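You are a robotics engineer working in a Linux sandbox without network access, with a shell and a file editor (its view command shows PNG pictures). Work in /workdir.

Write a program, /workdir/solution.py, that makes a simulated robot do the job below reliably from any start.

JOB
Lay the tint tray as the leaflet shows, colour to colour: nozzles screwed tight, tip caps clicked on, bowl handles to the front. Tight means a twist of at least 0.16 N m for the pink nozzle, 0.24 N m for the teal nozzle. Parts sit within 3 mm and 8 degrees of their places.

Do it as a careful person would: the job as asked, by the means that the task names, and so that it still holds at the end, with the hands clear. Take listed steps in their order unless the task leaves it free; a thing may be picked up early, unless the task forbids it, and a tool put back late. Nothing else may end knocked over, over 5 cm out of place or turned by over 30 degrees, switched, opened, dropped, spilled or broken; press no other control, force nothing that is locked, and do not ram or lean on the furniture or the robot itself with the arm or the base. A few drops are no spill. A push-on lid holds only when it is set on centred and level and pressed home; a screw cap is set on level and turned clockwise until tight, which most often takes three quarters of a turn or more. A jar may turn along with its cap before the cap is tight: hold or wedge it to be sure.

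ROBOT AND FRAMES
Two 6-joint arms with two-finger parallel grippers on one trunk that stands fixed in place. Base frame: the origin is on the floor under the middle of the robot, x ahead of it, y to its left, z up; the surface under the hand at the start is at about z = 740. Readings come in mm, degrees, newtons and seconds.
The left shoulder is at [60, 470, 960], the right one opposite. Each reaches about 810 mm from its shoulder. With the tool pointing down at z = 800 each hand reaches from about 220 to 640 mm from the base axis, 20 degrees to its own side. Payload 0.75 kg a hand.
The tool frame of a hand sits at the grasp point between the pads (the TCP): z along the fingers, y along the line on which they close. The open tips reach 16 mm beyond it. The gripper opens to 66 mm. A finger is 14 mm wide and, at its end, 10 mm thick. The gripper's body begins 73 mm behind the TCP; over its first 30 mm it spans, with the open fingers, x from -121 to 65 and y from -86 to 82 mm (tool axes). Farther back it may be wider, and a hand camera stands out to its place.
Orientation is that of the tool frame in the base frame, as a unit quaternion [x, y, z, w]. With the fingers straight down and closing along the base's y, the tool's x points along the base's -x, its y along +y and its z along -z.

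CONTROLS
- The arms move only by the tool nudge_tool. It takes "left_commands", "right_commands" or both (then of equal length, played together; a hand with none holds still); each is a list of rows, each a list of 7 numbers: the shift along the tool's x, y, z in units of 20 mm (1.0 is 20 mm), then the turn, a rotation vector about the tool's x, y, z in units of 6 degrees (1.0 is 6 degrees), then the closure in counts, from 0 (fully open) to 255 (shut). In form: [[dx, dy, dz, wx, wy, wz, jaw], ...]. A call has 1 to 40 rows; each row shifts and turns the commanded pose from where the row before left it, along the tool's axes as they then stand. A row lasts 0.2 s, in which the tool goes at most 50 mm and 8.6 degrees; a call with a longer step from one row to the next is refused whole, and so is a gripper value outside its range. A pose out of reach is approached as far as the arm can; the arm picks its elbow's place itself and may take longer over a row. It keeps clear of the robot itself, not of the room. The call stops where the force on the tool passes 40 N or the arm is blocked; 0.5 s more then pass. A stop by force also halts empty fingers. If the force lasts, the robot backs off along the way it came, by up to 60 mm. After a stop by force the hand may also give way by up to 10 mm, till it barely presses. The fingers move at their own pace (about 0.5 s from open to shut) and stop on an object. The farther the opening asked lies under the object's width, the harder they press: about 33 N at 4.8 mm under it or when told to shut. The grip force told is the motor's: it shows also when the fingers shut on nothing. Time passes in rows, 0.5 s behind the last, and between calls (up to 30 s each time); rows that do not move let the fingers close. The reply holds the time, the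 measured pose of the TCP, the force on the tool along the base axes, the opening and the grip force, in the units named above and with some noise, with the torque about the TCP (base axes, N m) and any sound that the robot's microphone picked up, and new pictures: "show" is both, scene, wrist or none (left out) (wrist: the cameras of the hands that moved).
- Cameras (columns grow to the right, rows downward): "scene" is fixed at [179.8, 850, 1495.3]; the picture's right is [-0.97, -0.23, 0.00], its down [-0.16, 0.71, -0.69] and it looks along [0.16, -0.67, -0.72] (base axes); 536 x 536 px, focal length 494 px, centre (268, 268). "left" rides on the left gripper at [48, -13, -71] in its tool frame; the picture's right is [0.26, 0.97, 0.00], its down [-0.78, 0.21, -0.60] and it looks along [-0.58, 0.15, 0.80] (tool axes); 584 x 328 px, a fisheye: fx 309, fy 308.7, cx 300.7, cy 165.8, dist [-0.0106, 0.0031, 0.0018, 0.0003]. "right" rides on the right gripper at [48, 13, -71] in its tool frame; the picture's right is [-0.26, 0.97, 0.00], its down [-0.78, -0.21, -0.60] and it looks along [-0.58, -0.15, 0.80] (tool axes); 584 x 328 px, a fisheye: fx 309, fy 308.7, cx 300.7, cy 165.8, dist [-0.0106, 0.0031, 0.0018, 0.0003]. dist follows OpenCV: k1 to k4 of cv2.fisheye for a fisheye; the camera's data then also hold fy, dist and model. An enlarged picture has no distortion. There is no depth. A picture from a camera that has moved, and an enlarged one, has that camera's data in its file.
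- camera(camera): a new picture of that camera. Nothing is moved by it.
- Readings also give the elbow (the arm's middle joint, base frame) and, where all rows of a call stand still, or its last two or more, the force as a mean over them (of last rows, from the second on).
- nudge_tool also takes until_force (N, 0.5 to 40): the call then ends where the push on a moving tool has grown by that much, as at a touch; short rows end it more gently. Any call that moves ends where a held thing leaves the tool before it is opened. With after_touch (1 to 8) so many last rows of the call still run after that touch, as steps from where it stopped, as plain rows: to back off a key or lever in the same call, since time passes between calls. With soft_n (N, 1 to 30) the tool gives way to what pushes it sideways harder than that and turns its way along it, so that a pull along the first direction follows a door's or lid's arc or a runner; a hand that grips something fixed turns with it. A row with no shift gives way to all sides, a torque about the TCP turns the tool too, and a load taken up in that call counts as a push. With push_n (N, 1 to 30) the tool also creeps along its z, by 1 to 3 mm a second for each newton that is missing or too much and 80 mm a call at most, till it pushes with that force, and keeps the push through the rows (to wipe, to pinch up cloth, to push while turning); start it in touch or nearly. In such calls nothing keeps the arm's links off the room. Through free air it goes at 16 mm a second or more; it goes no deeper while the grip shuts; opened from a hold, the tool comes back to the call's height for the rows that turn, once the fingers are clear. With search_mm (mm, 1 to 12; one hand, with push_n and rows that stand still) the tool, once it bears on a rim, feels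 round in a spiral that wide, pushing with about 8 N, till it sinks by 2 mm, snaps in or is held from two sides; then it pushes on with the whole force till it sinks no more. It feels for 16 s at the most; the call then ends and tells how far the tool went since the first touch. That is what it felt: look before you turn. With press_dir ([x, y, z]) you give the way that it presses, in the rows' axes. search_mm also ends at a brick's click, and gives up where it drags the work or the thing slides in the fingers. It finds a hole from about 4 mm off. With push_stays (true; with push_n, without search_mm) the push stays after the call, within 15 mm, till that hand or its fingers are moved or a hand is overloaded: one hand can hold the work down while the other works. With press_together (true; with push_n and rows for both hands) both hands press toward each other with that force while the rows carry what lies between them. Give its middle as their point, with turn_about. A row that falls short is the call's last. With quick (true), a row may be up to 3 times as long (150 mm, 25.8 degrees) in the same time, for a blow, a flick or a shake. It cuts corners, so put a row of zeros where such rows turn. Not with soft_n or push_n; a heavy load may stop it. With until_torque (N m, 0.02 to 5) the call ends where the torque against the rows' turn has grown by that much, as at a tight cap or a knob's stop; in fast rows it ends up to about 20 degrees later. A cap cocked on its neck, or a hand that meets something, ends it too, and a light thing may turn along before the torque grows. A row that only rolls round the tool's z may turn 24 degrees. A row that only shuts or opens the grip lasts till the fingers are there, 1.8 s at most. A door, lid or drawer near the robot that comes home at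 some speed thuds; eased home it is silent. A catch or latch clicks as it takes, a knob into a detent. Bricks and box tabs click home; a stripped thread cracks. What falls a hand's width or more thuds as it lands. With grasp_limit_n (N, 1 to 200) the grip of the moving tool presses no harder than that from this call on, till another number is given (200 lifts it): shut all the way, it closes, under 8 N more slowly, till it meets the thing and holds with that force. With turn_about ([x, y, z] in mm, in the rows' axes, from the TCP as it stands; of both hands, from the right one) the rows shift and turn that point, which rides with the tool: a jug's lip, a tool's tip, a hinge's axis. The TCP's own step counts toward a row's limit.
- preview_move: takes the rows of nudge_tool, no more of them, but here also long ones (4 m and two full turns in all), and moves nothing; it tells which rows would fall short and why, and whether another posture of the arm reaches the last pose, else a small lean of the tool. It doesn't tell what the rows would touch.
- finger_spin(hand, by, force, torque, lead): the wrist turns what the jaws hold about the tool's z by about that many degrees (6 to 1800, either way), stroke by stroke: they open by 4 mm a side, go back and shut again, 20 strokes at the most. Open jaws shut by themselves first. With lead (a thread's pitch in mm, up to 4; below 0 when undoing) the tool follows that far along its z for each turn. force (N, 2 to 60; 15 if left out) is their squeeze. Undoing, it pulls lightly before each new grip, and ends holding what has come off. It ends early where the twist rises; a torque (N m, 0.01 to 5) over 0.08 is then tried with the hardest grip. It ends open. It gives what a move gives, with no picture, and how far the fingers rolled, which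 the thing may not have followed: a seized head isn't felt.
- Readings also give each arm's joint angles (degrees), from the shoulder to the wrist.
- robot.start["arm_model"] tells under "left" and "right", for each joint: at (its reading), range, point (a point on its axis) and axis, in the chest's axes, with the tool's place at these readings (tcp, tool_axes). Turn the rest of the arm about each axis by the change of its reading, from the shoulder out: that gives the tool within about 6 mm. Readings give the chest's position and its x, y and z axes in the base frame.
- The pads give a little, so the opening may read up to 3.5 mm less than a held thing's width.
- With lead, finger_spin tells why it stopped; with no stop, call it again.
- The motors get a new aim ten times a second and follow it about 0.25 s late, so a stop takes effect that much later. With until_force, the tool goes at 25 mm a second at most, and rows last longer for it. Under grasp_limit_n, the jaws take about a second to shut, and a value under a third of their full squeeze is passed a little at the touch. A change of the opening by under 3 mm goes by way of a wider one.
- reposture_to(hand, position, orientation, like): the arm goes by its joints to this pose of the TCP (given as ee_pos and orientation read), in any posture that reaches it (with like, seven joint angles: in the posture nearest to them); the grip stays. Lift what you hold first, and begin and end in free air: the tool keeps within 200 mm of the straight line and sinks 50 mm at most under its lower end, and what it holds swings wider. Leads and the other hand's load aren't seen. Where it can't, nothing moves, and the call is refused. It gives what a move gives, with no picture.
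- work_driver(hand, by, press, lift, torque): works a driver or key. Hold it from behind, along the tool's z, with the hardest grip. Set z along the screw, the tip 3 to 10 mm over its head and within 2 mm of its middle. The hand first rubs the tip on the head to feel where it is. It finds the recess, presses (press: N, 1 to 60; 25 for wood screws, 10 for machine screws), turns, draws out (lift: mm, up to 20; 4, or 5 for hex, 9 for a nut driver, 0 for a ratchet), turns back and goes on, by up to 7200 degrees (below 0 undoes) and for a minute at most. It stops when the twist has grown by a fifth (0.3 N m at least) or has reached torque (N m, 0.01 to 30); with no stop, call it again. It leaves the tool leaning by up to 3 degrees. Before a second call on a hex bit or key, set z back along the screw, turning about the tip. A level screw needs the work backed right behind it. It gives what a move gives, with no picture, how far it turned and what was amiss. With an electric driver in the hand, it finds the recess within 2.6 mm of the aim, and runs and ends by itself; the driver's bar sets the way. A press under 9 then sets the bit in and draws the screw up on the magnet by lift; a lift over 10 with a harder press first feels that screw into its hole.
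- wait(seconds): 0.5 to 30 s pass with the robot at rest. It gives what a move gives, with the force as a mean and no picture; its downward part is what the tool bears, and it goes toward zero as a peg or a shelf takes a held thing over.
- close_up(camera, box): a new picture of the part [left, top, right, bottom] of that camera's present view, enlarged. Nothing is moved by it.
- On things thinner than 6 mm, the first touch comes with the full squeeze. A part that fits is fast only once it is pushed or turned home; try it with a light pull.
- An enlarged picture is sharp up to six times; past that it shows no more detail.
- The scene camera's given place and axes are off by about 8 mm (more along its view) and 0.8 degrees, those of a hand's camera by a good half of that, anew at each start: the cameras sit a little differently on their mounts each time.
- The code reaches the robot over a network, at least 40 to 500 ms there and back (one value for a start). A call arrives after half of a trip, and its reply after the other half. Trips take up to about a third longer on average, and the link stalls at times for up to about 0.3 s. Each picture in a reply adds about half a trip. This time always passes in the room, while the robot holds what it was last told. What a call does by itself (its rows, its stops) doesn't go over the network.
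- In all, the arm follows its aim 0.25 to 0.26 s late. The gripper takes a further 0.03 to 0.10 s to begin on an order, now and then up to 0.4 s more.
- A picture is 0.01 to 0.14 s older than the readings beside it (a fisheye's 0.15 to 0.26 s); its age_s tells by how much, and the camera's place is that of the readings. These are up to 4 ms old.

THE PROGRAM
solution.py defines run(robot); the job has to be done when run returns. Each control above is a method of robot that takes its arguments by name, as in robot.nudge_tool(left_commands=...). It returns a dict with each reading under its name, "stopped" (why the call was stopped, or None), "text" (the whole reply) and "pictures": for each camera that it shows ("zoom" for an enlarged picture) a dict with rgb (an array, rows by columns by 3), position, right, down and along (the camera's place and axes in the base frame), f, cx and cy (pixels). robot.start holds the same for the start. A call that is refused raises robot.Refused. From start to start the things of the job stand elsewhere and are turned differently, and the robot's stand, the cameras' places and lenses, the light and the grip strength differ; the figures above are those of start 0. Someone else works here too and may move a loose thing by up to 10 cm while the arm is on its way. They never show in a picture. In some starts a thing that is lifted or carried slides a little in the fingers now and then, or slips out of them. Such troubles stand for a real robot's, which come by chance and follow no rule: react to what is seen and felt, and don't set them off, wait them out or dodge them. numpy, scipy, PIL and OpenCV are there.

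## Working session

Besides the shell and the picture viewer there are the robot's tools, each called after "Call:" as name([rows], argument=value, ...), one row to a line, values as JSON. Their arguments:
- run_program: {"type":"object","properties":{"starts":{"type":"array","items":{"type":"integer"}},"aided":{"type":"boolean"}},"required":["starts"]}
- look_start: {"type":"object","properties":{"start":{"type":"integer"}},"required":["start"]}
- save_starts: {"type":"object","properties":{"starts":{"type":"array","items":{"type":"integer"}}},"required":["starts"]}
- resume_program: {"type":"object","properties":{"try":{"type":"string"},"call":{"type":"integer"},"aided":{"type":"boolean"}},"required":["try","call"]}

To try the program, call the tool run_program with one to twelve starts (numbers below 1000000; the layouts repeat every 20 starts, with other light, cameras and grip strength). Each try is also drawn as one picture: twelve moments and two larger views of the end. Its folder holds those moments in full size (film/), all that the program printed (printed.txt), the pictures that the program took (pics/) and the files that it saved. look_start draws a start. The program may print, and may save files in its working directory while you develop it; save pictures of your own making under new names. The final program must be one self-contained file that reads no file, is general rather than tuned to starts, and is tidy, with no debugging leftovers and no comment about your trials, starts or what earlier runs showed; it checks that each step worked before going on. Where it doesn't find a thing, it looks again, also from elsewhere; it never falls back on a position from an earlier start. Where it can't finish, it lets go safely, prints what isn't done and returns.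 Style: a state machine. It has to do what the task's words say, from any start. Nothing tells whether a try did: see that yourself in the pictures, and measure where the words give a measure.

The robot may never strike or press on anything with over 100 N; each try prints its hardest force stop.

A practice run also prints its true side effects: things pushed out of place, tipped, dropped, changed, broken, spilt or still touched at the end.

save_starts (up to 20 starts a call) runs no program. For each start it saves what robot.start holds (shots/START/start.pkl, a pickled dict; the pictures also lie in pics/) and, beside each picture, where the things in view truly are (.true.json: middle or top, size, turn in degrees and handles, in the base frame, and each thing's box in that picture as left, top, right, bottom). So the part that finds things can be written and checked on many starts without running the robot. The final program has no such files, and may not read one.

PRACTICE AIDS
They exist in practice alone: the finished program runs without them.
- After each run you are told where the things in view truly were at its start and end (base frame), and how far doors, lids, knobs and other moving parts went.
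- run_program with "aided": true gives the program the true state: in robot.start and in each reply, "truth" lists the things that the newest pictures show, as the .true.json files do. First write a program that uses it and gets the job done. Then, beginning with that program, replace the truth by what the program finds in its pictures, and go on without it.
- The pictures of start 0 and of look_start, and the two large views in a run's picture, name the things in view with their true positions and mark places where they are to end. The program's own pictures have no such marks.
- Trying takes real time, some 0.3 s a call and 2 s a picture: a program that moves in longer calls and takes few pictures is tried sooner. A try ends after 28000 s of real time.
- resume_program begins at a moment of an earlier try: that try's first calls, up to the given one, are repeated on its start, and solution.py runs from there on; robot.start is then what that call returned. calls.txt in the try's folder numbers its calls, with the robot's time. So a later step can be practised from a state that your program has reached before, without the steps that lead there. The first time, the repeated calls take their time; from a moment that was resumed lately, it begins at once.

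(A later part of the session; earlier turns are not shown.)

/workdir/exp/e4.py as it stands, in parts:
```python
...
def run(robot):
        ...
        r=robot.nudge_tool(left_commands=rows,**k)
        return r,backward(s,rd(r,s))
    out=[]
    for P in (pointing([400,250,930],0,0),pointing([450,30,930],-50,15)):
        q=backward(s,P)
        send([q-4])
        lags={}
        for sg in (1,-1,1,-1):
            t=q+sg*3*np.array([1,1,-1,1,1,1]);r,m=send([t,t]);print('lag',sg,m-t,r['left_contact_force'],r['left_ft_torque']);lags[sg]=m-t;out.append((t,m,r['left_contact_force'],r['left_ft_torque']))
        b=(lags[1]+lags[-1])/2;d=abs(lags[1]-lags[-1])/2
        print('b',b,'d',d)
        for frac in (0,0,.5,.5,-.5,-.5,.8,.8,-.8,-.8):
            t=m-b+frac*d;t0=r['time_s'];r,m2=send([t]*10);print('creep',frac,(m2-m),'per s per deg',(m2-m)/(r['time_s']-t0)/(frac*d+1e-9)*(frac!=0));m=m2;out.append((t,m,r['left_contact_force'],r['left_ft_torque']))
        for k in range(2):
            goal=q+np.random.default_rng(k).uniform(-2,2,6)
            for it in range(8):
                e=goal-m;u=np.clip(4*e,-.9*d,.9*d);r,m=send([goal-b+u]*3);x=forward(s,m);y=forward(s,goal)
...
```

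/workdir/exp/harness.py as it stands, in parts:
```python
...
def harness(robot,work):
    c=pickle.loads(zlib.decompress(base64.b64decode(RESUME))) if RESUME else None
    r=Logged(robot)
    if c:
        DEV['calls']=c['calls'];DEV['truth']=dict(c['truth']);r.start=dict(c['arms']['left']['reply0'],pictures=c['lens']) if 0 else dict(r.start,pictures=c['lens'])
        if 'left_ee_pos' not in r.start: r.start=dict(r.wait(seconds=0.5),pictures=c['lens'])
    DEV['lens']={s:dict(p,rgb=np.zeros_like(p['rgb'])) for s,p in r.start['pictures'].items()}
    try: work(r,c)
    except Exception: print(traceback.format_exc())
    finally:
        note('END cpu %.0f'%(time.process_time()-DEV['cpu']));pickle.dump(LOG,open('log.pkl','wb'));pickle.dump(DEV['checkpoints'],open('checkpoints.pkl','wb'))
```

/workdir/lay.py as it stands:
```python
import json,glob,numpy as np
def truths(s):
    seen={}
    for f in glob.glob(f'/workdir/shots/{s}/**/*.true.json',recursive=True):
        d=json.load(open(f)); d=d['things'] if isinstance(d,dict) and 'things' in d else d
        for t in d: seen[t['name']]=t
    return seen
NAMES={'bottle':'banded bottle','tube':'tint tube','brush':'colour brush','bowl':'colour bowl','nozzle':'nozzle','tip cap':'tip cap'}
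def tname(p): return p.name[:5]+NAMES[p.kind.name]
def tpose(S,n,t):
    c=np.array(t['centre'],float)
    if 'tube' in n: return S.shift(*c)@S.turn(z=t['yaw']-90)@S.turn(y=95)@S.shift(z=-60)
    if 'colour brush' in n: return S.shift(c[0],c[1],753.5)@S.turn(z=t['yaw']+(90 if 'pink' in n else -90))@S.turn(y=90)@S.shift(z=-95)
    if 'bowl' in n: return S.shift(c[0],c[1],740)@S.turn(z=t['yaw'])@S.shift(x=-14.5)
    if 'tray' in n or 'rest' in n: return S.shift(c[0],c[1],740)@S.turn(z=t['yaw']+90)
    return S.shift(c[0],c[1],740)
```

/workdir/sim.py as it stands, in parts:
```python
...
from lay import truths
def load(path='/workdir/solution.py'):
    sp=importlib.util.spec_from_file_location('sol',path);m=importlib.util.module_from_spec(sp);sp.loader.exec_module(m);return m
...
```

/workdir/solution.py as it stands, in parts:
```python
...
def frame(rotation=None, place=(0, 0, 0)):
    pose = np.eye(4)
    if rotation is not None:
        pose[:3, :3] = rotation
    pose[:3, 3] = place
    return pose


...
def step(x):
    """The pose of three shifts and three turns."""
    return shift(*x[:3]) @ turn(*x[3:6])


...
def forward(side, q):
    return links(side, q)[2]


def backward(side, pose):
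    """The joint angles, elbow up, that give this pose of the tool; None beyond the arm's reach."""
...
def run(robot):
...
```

```bash
cd /workdir && cat > /tmp/b.py <<'EOF'
import pickle,numpy as np,sys,glob,os
sys.path.insert(0,'/workdir')
import sim
S=sim.load('/workdir/runs/013_start3/solution.py')
np.set_printoptions(precision=1,suppress=True,linewidth=190,floatmode='fixed',sign='+')
L=pickle.load(open('/workdir/runs/013_start3/log.pkl','rb'))
class R:
    def __init__(s,nd): s.nd=nd;s.out=[]
    def rep(s):
        s.out.append(S.backward('left',s.c));return {'left_orientation':[0,1,0,0],'left_ee_pos':[300,200,1000],'left_joint angles':[0]*7,'time_s':0,'left_ft_torque':0}
    def reposture_to(s,hand,position,orientation): s.c=S.frame(S.Rotation.from_quat(orientation).as_matrix(),position);return s.rep()
    def nudge_tool(s,left_commands):
        for r in left_commands:
            r=np.round(r,s.nd);s.c=s.c@S.step(np.r_[r[:3]*20,r[3:6]*6])
        s.last=left_commands[-1]
        return s.rep()
os.chdir('/tmp');O=[]
for nd in(2,3):
    r=R(nd);S.run(r);O.append(r.out)
np.set_printoptions(precision=1,suppress=True,linewidth=190,floatmode='fixed',sign='+')
for k,e in enumerate(L):
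    if k%3==0:
        a,c=S.forward('left',e['J']),S.forward('left',e['aim'])
        print('%-9s'%e['tag'],e['J']-e['aim'],e['J']-O[0][k],e['J']-O[1][k])
EOF
python /tmp/b.py | sed 's/[+-]0\.0/  . /g'
```

```text
go        [-0.1 +0.4 +0.7 -0.4 +0.6 +0.3] [-0.1 +0.4 +0.7 -0.4 +0.6 +0.3] [-0.1 +0.4 +0.7 -0.4 +0.6 +0.3]
D slow12  [-0.1 +0.8   .  -0.5 +0.4 +0.6] [-0.3 +0.6   .  -1.0 +0.3 +0.8] [-0.1 +0.8   .  -0.5 +0.4 +0.6]
D slow12  [  .  +1.8 +0.3 -0.4   .  +0.2] [  .  +1.8 +0.3 -0.4   .  +0.2] [  .  +1.8 +0.3 -0.4   .  +0.2]
D slow12  [  .  +0.8 +0.6 -0.3 +0.2 +0.1] [-0.2 +0.6 +0.6 -0.8 +0.1 +0.3] [  .  +0.8 +0.6 -0.3 +0.2 +0.1]
D slow12  [  .  +1.8 +0.2 -0.2 +0.3 -0.1] [  .  +1.8 +0.2 -0.2 +0.3 -0.1] [  .  +1.8 +0.2 -0.2 +0.3 -0.1]
D slow4   [  .  +0.8 +1.1 -0.2 -0.5 -0.1] [  .  +0.8 +1.1 -0.4 -0.5   . ] [  .  +0.8 +1.1 -0.2 -0.5 -0.1]
D slow4   [-0.1 +1.8 +0.7 -0.4   .  +0.3] [-0.1 +1.7 +0.8 -0.4   .  +0.3] [-0.1 +1.8 +0.6 -0.4   .  +0.3]
D slow4   [-0.1 +0.8 +1.0 -0.5 -0.2 +0.2] [-0.1 +0.7 +1.0 -0.7 -0.2 +0.3] [-0.1 +0.8 +0.9 -0.5 -0.1 +0.2]
D small   [-0.1 +1.5 +0.9 -0.2 -0.2 +0.3] [-0.1 +1.4 +1.1 -0.3 -0.3 +0.3] [-0.1 +1.5 +0.8 -0.2 -0.1 +0.3]
D small   [-0.1 +1.2 +1.0 -0.2 -0.4 +0.2] [-0.2 +1.1 +1.2 -0.4 -0.5 +0.3] [-0.1 +1.2 +0.9 -0.2 -0.3 +0.2]
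D small   [-0.1 +0.9 +0.3 -0.2 +0.3   . ] [-0.2 +0.8 +0.5 -0.5 +0.2 +0.1] [-0.1 +0.9 +0.2 -0.2 +0.4   . ]
go        [-0.5 +0.2 +0.5 -0.4 -0.5   . ] [-0.6 +0.1 +0.8 -0.7 -0.7   . ] [-0.4 +0.2 +0.4 -0.4 -0.4 +0.1]
I slow8   [-0.3 +0.3 +0.8 -0.3   .  -0.1] [-0.7 -0.8 +2.9 -0.8 -1.4 -0.1] [-0.3 +0.3 +0.8 -0.3 -0.1 -0.2]
I slow8   [-0.5 +0.2 +1.1 -0.3 -0.3 +0.1] [-1.0 -1.9 +5.1 -1.0 -2.9 +0.1] [-0.5 +0.2 +1.2 -0.3 -0.5 -0.1]
I slow8   [-0.4 +0.3 +1.5 -0.2 -0.5 -0.2] [-1.1 -2.7 +7.2 -1.0 -4.2 -0.1] [-0.5 +0.3 +1.6 -0.2 -0.7 -0.3]
I slow8   [-0.6 -0.2 +1.8 -0.5 -0.8   . ] [-1.4 -4.1 +9.0 -1.5 -5.5 +0.2] [-0.6 -0.2 +1.7 -0.7 -0.9   . ]
J small   [-0.4 +2.3 +1.9 -0.2 -0.5 -0.1] [-1.3 -1.9 +9.5 -1.6 -5.3 +0.4] [-0.4 +2.2 +1.9 -0.4 -0.7 -0.1]
J small   [-0.4 +2.1 +2.0 -0.2 -0.8   . ] [-1.4 -2.2 +9.8 -1.7 -5.7 +0.5] [-0.4 +2.1 +2.0 -0.4 -1.0   . ]
J small   [-0.4 +2.2 +1.3 -0.5   .  +0.1] [-1.4 -2.2 +9.2 -2.1 -5.0 +0.6] [-0.4 +2.2 +1.3 -0.6 -0.1 +0.1]
J small   [-0.3 +2.2 +1.8 -0.4 -0.6   . ] [-1.4 -2.2 +9.9 -2.0 -5.7 +0.4] [-0.3 +2.2 +1.8 -0.5 -0.7   . ]
J small   [-0.3 +2.2 +1.6 -0.4 -0.8   . ] [-1.4 -2.4 +9.8 -2.1 -6.0 +0.4] [-0.3 +2.1 +1.6 -0.5 -0.9   . ]
```

```bash
cd /workdir && ls && wc -l src/*.py exp/*.py *.py && cat src/a_geom.py
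```

```text
bld.py
dbg.py
dev.py
exp
f1.py
f2.py
f3.py
f4.py
f5.py
fit0.py
lay.py
lg.py
lib0.py
mk.sh
mont.py
obs1.pkl
old
p1.py
pics
r1.py
runs
shots
sim.py
solution.py
src
start0
tab.py
   159 src/a_geom.py
   268 src/b_view.py
   134 src/c_shapes.py
    87 src/d_parts.py
   117 src/e_room.py
   122 src/f_plan.py
   290 src/g_arm.py
   122 src/h_sight.py
    84 src/i_skills.py
     7 exp/common.py
    18 exp/e1.py
    31 exp/e2.py
    12 exp/e3.py
    39 exp/e4.py
    72 exp/e5.py
    28 exp/e6.py
    29 exp/e7.py
    71 exp/harness.py
    36 exp/x1.py
    12 bld.py
    27 dbg.py
    29 dev.py
    34 f1.py
     9 f2.py
    34 f3.py
    18 f4.py
    43 f5.py
    98 fit0.py
    16 lay.py
    40 lg.py
  1387 lib0.py
    10 mont.py
    21 p1.py
    11 r1.py
    38 sim.py
   188 solution.py
    20 tab.py
  3761 total
"""Lays the tint tray: bottles, nozzles, tip caps, tubes, brushes and bowls, in the leaflet's order.

Units are mm, degrees and newtons; poses are 4 x 4 matrices in the base frame.
"""
import functools
import itertools

import cv2
import numpy as np
from scipy.ndimage import gaussian_filter1d
from scipy.optimize import least_squares
from scipy.spatial import ConvexHull, cKDTree
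from scipy.spatial.distance import cdist
from scipy.spatial.transform import Rotation

# ---------------------------------------------------------------- geometry

UP = np.array([0.0, 0.0, 1.0])


def norm(v):
    return float(np.linalg.norm(v))


def unit(v):
    return np.asarray(v, float) / max(norm(v), 1e-9)


def wrap(angle):
    return (angle + 180.0) % 360.0 - 180.0


def angle_between(a, b):
    return float(np.degrees(np.arccos(np.clip(unit(a) @ unit(b), -1.0, 1.0))))


def frame(rotation=None, place=(0, 0, 0)):
    pose = np.eye(4)
    if rotation is not None:
        pose[:3, :3] = rotation
    pose[:3, 3] = place
    return pose


def shift(x=0.0, y=0.0, z=0.0):
    return frame(None, (x, y, z))


def turn(x=0.0, y=0.0, z=0.0):
    """The pose of a turn, given as a rotation vector."""
    return frame(cv2.Rodrigues(np.radians([float(x), float(y), float(z)]))[0])


def turn_of(pose):
    return np.degrees(Rotation.from_matrix(pose[:3, :3]).as_rotvec())


def invert(pose):
    return frame(pose[:3, :3].T, -pose[:3, :3].T @ pose[:3, 3])


def carry(pose, points):
    return np.asarray(points, float) @ pose[:3, :3].T + pose[:3, 3]


def step(x):
    """The pose of three shifts and three turns."""
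    return shift(*x[:3]) @ turn(*x[3:6])


def step_of(pose):
    return np.r_[pose[:3, 3], turn_of(pose)]


def blend(a, b, t):
    return a @ step(step_of(invert(a) @ b) * t)


def heading(v):
    return float(np.degrees(np.arctan2(v[1], v[0])))


def squared_up(rotation):
    u, _, vt = np.linalg.svd(rotation)
    return u @ vt


# ---------------------------------------------------------------- the arms' kinematics

SHOULDER = {"left": np.array([60.0, 470.0, 960.0]), "right": np.array([60.0, -470.0, 960.0])}
UPPER_ARM = np.array([59.55, 0.0, 300.0])
FOREARM = 300.0
HAND = 199.7
JOINT_LOW = np.array([-150.0, -95.0, 20.0, -160.0, 12.0, -168.0])
JOINT_HIGH = np.array([150.0, 68.0, 160.0, 160.0, 120.0, 168.0])


def _about_z(angle):
    c, s = np.cos(np.radians(angle)), np.sin(np.radians(angle))
    return np.array([[c, -s, 0.0], [s, c, 0.0], [0.0, 0.0, 1.0]])


def _about_y(angle):
    c, s = np.cos(np.radians(angle)), np.sin(np.radians(angle))
    return np.array([[c, 0.0, s], [0.0, 1.0, 0.0], [-s, 0.0, c]])


def links(side, q):
    """The elbow, the wrist and the tool's pose at the joint angles q."""
    waist = _about_z(q[0])
    elbow = SHOULDER[side] + waist @ _about_y(q[1]) @ UPPER_ARM
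    forearm = waist @ _about_y(q[1] + q[2])
    wrist = elbow + FOREARM * forearm[:, 2]
    tool = forearm @ _about_z(-q[3]) @ _about_y(q[4]) @ _about_z(-q[5])
    return elbow, wrist, frame(tool, wrist + HAND * tool[:, 2])


def forward(side, q):
    return links(side, q)[2]


def backward(side, pose):
    """The joint angles, elbow up, that give this pose of the tool; None beyond the arm's reach."""
    w = pose[:3, 3] - HAND * pose[:3, 2] - SHOULDER[side]
    upper = norm(UPPER_ARM)
    crook = np.arctan2(UPPER_ARM[0], UPPER_ARM[2])
    cosine = (w @ w - upper ** 2 - FOREARM ** 2) / (2 * upper * FOREARM)
    if abs(cosine) > 1:
        return None
    bend = np.arccos(cosine)
    lean = np.arctan2(np.hypot(w[0], w[1]), w[2]) - np.arctan2(FOREARM * np.sin(bend), upper + FOREARM * cosine)
    q0, q1, q2 = np.degrees([np.arctan2(w[1], w[0]), lean - crook, bend + crook])
    m = (_about_z(q0) @ _about_y(q1 + q2)).T @ pose[:3, :3]
    hand = [-np.arctan2(m[1, 2], m[0, 2]), np.arccos(np.clip(m[2, 2], -1, 1)), -np.arctan2(m[2, 1], -m[2, 0])]
    return np.r_[q0, q1, q2, np.degrees(hand)]


def posture(side, pose):
    """As backward, but only well inside the joints' ranges and away from singular postures."""
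    q = backward(side, pose)
    return q if q is not None and (q > JOINT_LOW).all() and (q < JOINT_HIGH).all() else None


def jacobian(side, q):
    """The tool's shift (mm) and turn (degrees), in base axes, for one degree of each joint."""
    pose = forward(side, q)
    columns = []
    for change in np.eye(6) * 0.01:
        moved = forward(side, q + change)
        spin = moved[:3, :3] @ pose[:3, :3].T
        columns.append(np.r_[moved[:3, 3] - pose[:3, 3], np.degrees([spin[2, 1], spin[0, 2], spin[1, 0]])] / 0.01)
    return np.array(columns).T


def pointing(place, yaw, lean=0.0):
    """The tool pointing down, leaning by `lean` toward the heading `yaw`, its camera behind."""
    return shift(*place) @ turn(z=yaw) @ turn(y=180.0 - lean)
```

```bash
cd /workdir && cat src/b_view.py src/c_shapes.py
```

```text
# ---------------------------------------------------------------- pictures and outlines

PINK, TEAL, DARK, PLAIN = 1, -1, 2, 0


def camera_pose(picture):
    axes = np.c_[picture["right"], picture["down"], picture["along"]]
    return frame(squared_up(axes), picture["position"])


class View:
    """A picture and the pose of the camera that took it."""

    def __init__(self, picture, pose=None):
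        self.given = camera_pose(picture)
        self.pose = self.given if pose is None else pose
        self.focal = np.array([picture["f"], picture.get("fy", picture["f"])], float)
        self.centre = np.array([picture["cx"], picture["cy"]], float)
        self.dist = picture["dist"] if picture.get("model") == "fisheye" else None
        self.doubt, self.side = 0.7, None
        self.rgb = picture["rgb"]
        self.size = np.array(self.rgb.shape[1::-1], float)
        colour = self.rgb.astype(np.float32)
        self.redness = colour[..., 0] - colour[..., 1]
        self.whiteness = np.ascontiguousarray(colour.min(axis=2))
        hue = self.redness / (np.maximum(colour[..., 0], colour[..., 1]) + 12.0)
        self.tint = np.clip((hue - 0.17) / 0.08, 0, 1) - np.clip((-hue - 0.30) / 0.12, 0, 1)

    def pixels(self, local):
        """The pixels of points that are given in the camera's own axes."""
        if self.dist is None:
            return self.centre + self.focal * local[..., :2] / np.maximum(local[..., 2:], 1e-3)
        radius = np.hypot(local[..., 0], local[..., 1]) + 1e-9
        angle = np.arctan2(radius, local[..., 2])
        bent = angle * np.polyval(np.r_[self.dist[::-1], 1.0], angle ** 2)
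        return self.centre + self.focal * local[..., :2] * (bent / radius)[..., None]

    def project(self, points):
        return self.pixels(carry(invert(self.pose), points))

    def on_level(self, pixels, height):
        """The points at this height that an undistorted picture shows at these pixels."""
        flat = (np.atleast_2d(pixels) - self.centre) / self.focal
        rays = np.c_[flat, np.ones(len(flat))] @ self.pose[:3, :3].T
        return self.pose[:3, 3] + rays * ((height - self.pose[2, 3]) / np.minimum(rays[:, 2], -1e-3))[:, None]

    def inside(self, pixels, margin=3.0):
        return ((pixels > margin) & (pixels < self.size - margin)).all(axis=-1)

    def scale_at(self, point):
        """Pixels to the mm at this point."""
        return self.focal[0] / max(norm(point - self.pose[:3, 3]), 40.0)

    def box_around(self, points, span):
        """The part of the picture that shows these points, at least `span` wide where they are."""
        pixels = np.clip(self.project(points), 0, self.size)
        low, high = pixels.min(axis=0), pixels.max(axis=0)
        half = np.minimum(max((high - low).max() + 16, span * self.scale_at(np.mean(points, axis=0))), self.size) / 2
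        middle = np.clip((low + high) / 2, half, self.size - half)
        return [int(v) for v in np.r_[middle - half, middle + half]]


def sample(image, pixels):
    grid = (pixels - 0.5).astype(np.float32)
    return cv2.remap(image, grid[..., 0], grid[..., 1], cv2.INTER_LINEAR, borderMode=cv2.BORDER_REPLICATE)


def depth_inside(polygon, pixels):
    """How far the pixels lie inside a convex polygon; below zero outside."""
    edge = np.roll(polygon, -1, axis=0) - polygon
    normal = np.c_[edge[:, 1], -edge[:, 0]] / (np.linalg.norm(edge, axis=1)[:, None] + 1e-9)
    return ((polygon * normal).sum(axis=1) - pixels @ normal.T).min(axis=1)


class Patch:
    """A convex piece of a thing as one view shows it, with the rims of its bore, if it has one."""

    def __init__(self, view, pose, piece, slack):
        self.piece, self.colour, self.slack = piece, piece.colour, slack
        self.to_piece = invert(pose)
        eye = carry(self.to_piece, view.pose[:3, 3])
        self.front = piece.faces[piece.faces @ np.r_[eye, 1.0] > 0]
        self.loops = [self._loop(view, invert(view.pose) @ pose, points) for points in [piece.points] + piece.bore]
        self.low, self.high = self.loops[0][1].min(axis=0), self.loops[0][1].max(axis=0)

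    @staticmethod
    def _loop(view, to_camera, points):
        pixels = view.pixels(carry(to_camera, points))
        order = cv2.convexHull(pixels.astype(np.float32), returnPoints=False).ravel()
        return points[order], pixels[order]

    def covers(self, pixels, margin):
        """Which pixels it fills, or misses by less than the margin."""
        filled = ((pixels > self.low - margin) & (pixels < self.high + margin)).all(axis=1)
        if filled.any():
            filled &= depth_inside(self.loops[0][1], pixels) > -margin
            if len(self.loops) > 1:
                filled &= ~np.all([depth_inside(rim, pixels) > margin for _, rim in self.loops[1:]], axis=0)
        return filled

    def behind(self, points):
        """Which of these points of the room it cannot hide, since it lies behind them."""
        return (carry(self.to_piece, points) @ self.front[:, :3].T + self.front[:, 3] > -0.3).any(axis=1)

    def hides(self, points, pixels):
        hidden = self.covers(pixels, self.slack)
        if len(self.loops) > 1:
            hidden &= depth_inside(self.loops[-1][1], pixels) < self.slack
        return hidden & ~self.behind(points) if hidden.any() else hidden

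    def border(self, spacing):
        """Points along the outline: in the thing's frame, as pixels, and their outward normals."""
        found = []
        for k, (points, pixels) in enumerate(self.loops):
            edge = np.roll(pixels, -1, axis=0) - pixels
            length = np.linalg.norm(edge, axis=1) + 1e-9
            run = np.r_[0.0, np.cumsum(length)]
            count = int(np.clip(run[-1] / spacing, 16, 160))
            at = (np.arange(count) + 0.5) * run[-1] / count
            i = np.searchsorted(run, at) - 1
            t = ((at - run[i]) / length[i])[:, None]
            spot = pixels[i] + edge[i] * t
            normal = np.c_[edge[i, 1], -edge[i, 0]] / length[i, None] * (-1 if k else 1)
            keep = np.ones(count, bool)
            for m, (_, rim) in enumerate(self.loops):
                if k and m and m != k:
                    keep &= depth_inside(rim, spot) > 1.0
            point = points[i] * (1 - t) + np.roll(points, -1, axis=0)[i] * t
            found.append((point[keep], spot[keep], normal[keep]))
        return [np.concatenate(column) for column in zip(*found)]


def patches(view, pose, pieces, slack=0.0):
    """The pieces that lie in front of the camera and in its picture."""
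    ahead = invert(view.pose)[2] @ pose
    found = [Patch(view, pose, piece, slack) for piece in pieces if (piece.points @ ahead[:3] + ahead[3]).max() > 30]
    return [patch for patch in found if (patch.high > 0).all() and (patch.low < view.size).all()]


def outline(view, pose, pieces, others=(), spacing=6.0):
    """The visible colour borders of a thing: its points, their pixels, their normals and colours."""
    own = patches(view, pose, pieces)
    found = [(np.zeros((0, 3)), np.zeros((0, 2)), np.zeros((0, 2)), np.zeros(0))]
    for patch in own:
        point, spot, normal = patch.border(spacing)
        colour, place = np.full(len(point), patch.colour), carry(pose, point)
        rest = [other for other in own if other is not patch]
        if patch.colour == PLAIN:
            for other in rest:
                if other.colour in (PINK, TEAL):
                    joint = other.piece.distance(point) < 0.2
                    colour[joint & other.covers(spot + 2.0 * normal, -1.0) & other.behind(place)] = other.colour
            normal = -normal
        elif patch.colour != DARK and not patch.piece.bore:
            inward = patch.piece.points.mean(axis=0) - point
            place = carry(pose, point + 1.2 * inward / np.linalg.norm(inward, axis=1)[:, None])
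        keep = view.inside(spot) & (colour != PLAIN)
        for other in rest + list(others):
            if not keep.any():
                break
            if other.colour == patch.colour != PLAIN:
                keep &= ~other.covers(spot + 2.0 * normal, other.slack + 0.5)
            keep &= ~other.hides(place, spot - 2.0 * normal)
        found.append((point[keep], spot[keep], normal[keep], colour[keep]))
    return [np.concatenate(column) for column in zip(*found)]


def find_edges(view, spot, normal, colour, reach):
    """How far along each normal the picture's colour border lies, and whether there is one."""
    offsets = np.arange(-reach - 3.0, reach + 4.0)
    pixels = spot[:, None] + normal[:, None] * offsets[None, :, None]
    dark = (colour == DARK)[:, None]
    profile = np.where(dark, -sample(view.whiteness, pixels), sample(view.redness, pixels) * colour[:, None])
    fall = -gaussian_filter1d(profile, 1.0, axis=1, order=1)[:, 2:-2]
    inner, outer, offsets = profile[:, 1:-5], profile[:, 5:-1], offsets[2:-2]
    peak = (fall[:, 1:-1] >= fall[:, :-2]) & (fall[:, 1:-1] > fall[:, 2:])
    peak &= np.where(dark, inner > 0.9 * outer, (inner > 12) & (outer < 0.55 * inner + 2))
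    merit = np.where(peak, np.minimum(fall[:, 1:-1], 15) * np.exp(-0.5 * (offsets[1:-1] / (0.8 * reach)) ** 2), 0)
    k, rows = merit.argmax(axis=1) + 1, np.arange(len(spot))
    before, top, after = fall[rows, k - 1], fall[rows, k], fall[rows, k + 1]
    offset = offsets[k] + 0.5 * (before - after) / np.minimum(before - 2 * top + after, -1e-6)
    return offset, (merit.max(axis=1) > 2) & view.inside(spot + normal * offset[:, None])


class Fit:
    """A thing's pose, fitted to its outline in one or more views.

    `spread` is how far each of the pose's three shifts and three turns, in the axes of `about`,
    is expected to be off; a zero holds it fast. Each view may be off by its own `doubt` besides.
    """

    def __init__(self, views, pieces, pose, spread, about=None, others=None, reaches=(12, 8, 5, 3, 3)):
        self.views, self.pieces = views, pieces
        self.others = others or [()] * len(views)
        self.about = pose if about is None else about
        self.rest = invert(self.about) @ pose
        doubts = [view.doubt if len(views) > 1 else 0.0 for view in views]
        self.prior = 1.0 / np.maximum(np.r_[spread, np.repeat(doubts, 3)], 1e-4) ** 2
        self.x = np.zeros(len(self.prior))
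        self.information = np.zeros((len(self.x), len(self.x)))
        self.found, self.expected = np.zeros(len(views), int), np.zeros(len(views), int)
        for reach in reaches:
            self._round(reach)
        self.pose = self.about @ step(self.x[:6]) @ self.rest
        self.count = int(self.found.sum())
        self.support = self.count / max(self.expected.sum(), 1)

    def seen_in(self, k, change=0.0):
        """The pose as view k alone has it."""
        return self.about @ step(self.x[:6] + np.r_[self.x[6 + 3 * k:9 + 3 * k], 0, 0, 0] + change) @ self.rest

    def doubt_at(self, point):
        """How unsure the place of this point of the thing is."""
        slope = np.c_[np.eye(3), np.radians(np.cross(np.eye(3), carry(self.rest, point)).T)]
        return float(np.sqrt(np.trace(slope @ np.linalg.inv(self.information + np.diag(self.prior))[:6, :6] @ slope.T)))

    def _round(self, reach):
        error, slope, source = np.zeros(0), np.zeros((0, len(self.x))), np.zeros(0, int)
        for k, (view, others) in enumerate(zip(self.views, self.others)):
            point, spot, normal, colour = outline(view, self.seen_in(k), self.pieces, others)
            self.expected[k] = len(point)
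            if len(point):
                offset, good = find_edges(view, spot, normal, colour, reach)
                here, *near = [(view.project(carry(self.seen_in(k, change), point[good])) * normal[good]).sum(axis=1)
                               for change in np.r_[np.zeros((1, 6)), np.eye(6) * 0.01]]
                rows = np.zeros((good.sum(), len(self.x)))
                rows[:, :6] = (np.array(near) - here).T / 0.01
                rows[:, 6 + 3 * k:9 + 3 * k] = rows[:, :3]
                error, slope, source = np.r_[error, -offset[good]], np.r_[slope, rows], np.r_[source, [k] * len(rows)]
        scale, change = max(0.7, reach / 4.0), np.zeros(len(self.x))
        for _ in range(4):
            weight = 0.25 / (scale ** 2 + (error + slope @ change) ** 2)
            self.information = slope.T @ (slope * weight[:, None])
            change = -np.linalg.solve(self.information + np.diag(self.prior), slope.T @ (weight * error) + self.prior * self.x)
        self.x = self.x + change
        self.found = np.bincount(source[np.abs(error + slope @ change) < 1.6].astype(int), minlength=len(self.views))


def match_roughly(view, pose, pieces, reach):
    """The pose that slides, turns and scales a thing's outline onto its colours in the picture."""
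    point, spot, normal, colour = outline(view, pose, pieces, spacing=12.0)
    if len(point) < 12:
        return pose
    tint = np.pad(cv2.GaussianBlur(view.tint, (0, 0), 2), 1)
    across, down = (grid.ravel() for grid in np.meshgrid(*[np.arange(-reach, reach + 1, 3)] * 2))

    def tint_at(pixels):
        rows = np.clip(pixels[:, 1:] + down + 1, 0, tint.shape[0] - 1).astype(int)
        return tint[rows, np.clip(pixels[:, :1] + across + 1, 0, tint.shape[1] - 1).astype(int)]

    best, target, middle = -1.0, spot, spot.mean(axis=0)
    for roll in (-6, -3, 0, 3, 6):
        for size in (0.94, 1.0, 1.06):
            moved = middle + (spot - middle) @ turn(z=roll)[:2, :2].T * size
            merit = (colour[:, None] * (tint_at(moved - 3 * normal) - tint_at(moved + 4 * normal))).mean(axis=0)
            k = merit.argmax()
            if merit[k] > best:
                best, target = merit[k], moved + [across[k], down[k]]

    def placed(x):
        return view.pose @ step(x) @ invert(view.pose) @ pose

    def misses(x):
        return np.r_[(view.project(carry(placed(x), point)) - target).ravel() / 10, x[:3] / 6, x[3:] / 4]

    return placed(least_squares(misses, np.zeros(6)).x)


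# ---------------------------------------------------------------- shapes

TABLE = 740.0
FLOOR = 7.2
FINGERTIP = 16.5


def ring(radius, z, x=0.0, y=0.0, across=None):
    angle = np.arange(32) * 2 * np.pi / 32
    return np.c_[x + radius * np.cos(angle), y + (across or radius) * np.sin(angle), np.full(32, z)]


def oblong(xs, ys, z):
    return np.array([[xs[0], ys[0], z], [xs[1], ys[0], z], [xs[1], ys[1], z], [xs[0], ys[1], z]], float)


def dotted(line, spacing):
    """Points at most `spacing` apart along a line through the given points."""
    run = np.r_[0.0, np.cumsum(np.linalg.norm(np.diff(line, axis=0), axis=1) + 1e-9)]
    at = np.linspace(0, run[-1], int(run[-1] / spacing) + 2)
    return np.stack([np.interp(at, run, column) for column in line.T], axis=1)


class Piece:
    """A convex piece of one colour, spanned by a stack of sections; `bore` holds the rims of a hole through it."""

    def __init__(self, colour, *sections, bore=()):
        self.colour, self.sections, self.bore = colour, sections, list(bore)
        self.points = np.concatenate(sections)
        self.faces = self._faces()

    def skin(self, spacing):
        """Points all over its walls."""
        loops = [self.sections[0]]
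        for low, high in zip(self.sections, self.sections[1:]):
            count = int(np.linalg.norm(high - low, axis=1).max() / spacing) + 1
            loops += [low + (high - low) * (i + 1) / count for i in range(count)]
        return np.concatenate([dotted(np.r_[loop, loop[:1]], spacing)[1:] for loop in loops])

    def distance(self, points):
        return (points @ self.faces[:, :3].T + self.faces[:, 3]).max(axis=1)

    def _faces(self):
        """The planes of a plain solid round it: normals and offsets."""
        middle = self.points.mean(axis=0)
        few = np.concatenate([section[::max(1, len(section) // 8)] for section in self.sections])
        normals = np.unique(ConvexHull(few - middle).equations[:, :3].round(2), axis=0)
        return np.c_[normals, -(self.points @ normals.T).max(axis=0)]


def turned(colour, *profile):
    return Piece(colour, *[ring(radius, z) for radius, z in profile])


def block(colour, xs, ys, zs):
    return Piece(colour, oblong(xs, ys, zs[0]), oblong(xs, ys, zs[1]))


def bottle_shape(colour):
    return [turned(PLAIN, (20.5, 0), (22, 2), (22, 66)), turned(colour, (22.1, 66), (22.1, 87)),
            turned(PLAIN, (22.1, 87), (11.5, 100)), turned(PLAIN, (11.5, 100), (11.5, 114)),
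            turned(DARK, (8.45, 113.9), (8.45, 114))]


def nozzle_shape(colour):
    return [turned(colour, (15.45, 0), (15.45, 16.9), (14.7, 17.9)), turned(colour, (11, 17.9), (5.9, 31)),
            turned(colour, (5.9, 31), (5.65, 38)), turned(PLAIN, (2.8, 38), (2.8, 46), (1.3, 50))]


def cap_shape(colour):
    return [turned(colour, (6.05, 0), (6.05, 17), (5.2, 18))]


def tube_shape(colour):
    def section(z):
        t = (z - 24) / 96
        return ring(12.2 - 10.7 * t, z, across=12.2 + 6.6 * t)

    return [turned(PLAIN, (8, 0), (9, 1), (9, 20)), Piece(PLAIN, ring(9, 20), section(24), section(38)),
            Piece(colour, section(38), section(111)), Piece(PLAIN, section(111), section(120))]


def brush_shape(colour):
    def section(half, z):
        return oblong((-3, 3), (-half, half), z)

    return [turned(colour, (1, 0), (3.35, 12), (3.35, 107)), Piece(colour, section(3.9, 107), section(7.8, 133.7)),
            Piece(colour, section(7.8, 133.7), section(19.7, 150.8), section(19.7, 164.3)),
            block(PLAIN, (-2, 2), (-19, 19), (164.3, 190))]


def bowl_shape(colour):
    return [turned(colour, (35.5, 0), (35.5, 13)), turned(colour, (35.5, 13), (45.6, 27), (50.5, 40), (53.9, 51.6)),
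            block(colour, (53, 81.2), (-11.2, 11.2), (44.4, 51))]


def rest_shape():
    return [block(PLAIN, (-45, 45), (y - 5, y + 5), (0, 10)) for y in (-40, 40)] + [block(PLAIN, (-6, 6), (-35, 35), (0, 4))]


def hand_shape(side, gap):
    pieces = []
    for way in (-1, 1):
        levels = [((-22, 20), 7, 28, -70), ((-31, 28), 6, 29, -42), ((-24, 18), 4, 24, -22), ((-1.5, 9), 0, 3, FINGERTIP)]
        pieces.append(Piece(PLAIN, *[oblong(xs, way * (gap / 2 + np.array([inner, outer])), z) for xs, inner, outer, z in levels]))
    camera = 13 if side == "right" else -13
    return pieces + [block(PLAIN, (-30, 30), (-86, 86), (-100, -68)), block(PLAIN, (-38, 36), (-32, 32), (-220, -100)),
                     block(PLAIN, (30, 66), (camera - 14, camera + 14), (-89, -62)),
                     Piece(PLAIN, oblong((-66, -38), (-26, 26), -137), oblong((-121, -38), (-26, 26), -112),
                           oblong((-109, -100), (-26, 26), -88))]


#                     x, y of the pink one, outer radius, bore, mouth, height
SOCKETS = {"bottle": (62.0, 36.0, 26.9, 23.0, 24.8, 32.2),
           "tube": (66.0, 92.0, 13.4, 9.55, 11.55, 25.3),
           "brush": (60.0, 140.0, 8.9, 4.05, 6.0, 52.0),
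           "bowl": (-38.0, 80.0, 41.1, 37.1, 38.85, 18.2)}


def tray_shape():
    pieces = []
    for x, y, outer, bore, mouth, top in SOCKETS.values():
        for colour in (PINK, TEAL):
            rims = [ring(radius, z, x, y * colour) for radius, z in ((bore, FLOOR), (bore, top - 3), (mouth, top))]
            pieces.append(Piece(colour, ring(outer, FLOOR, x, y * colour), ring(outer, top, x, y * colour), bore=rims))
    return pieces


TRAY_RIM = ([block(PLAIN, (x - 3, x + 3), (-165, 165), (0, 15)) for x in (-97, 97)]
            + [block(PLAIN, (-100, 100), (y - 3, y + 3), (0, 15)) for y in (-162, 162)])
NOZZLE_SEAT = 100.0
CAP_SEAT = 38.0
```

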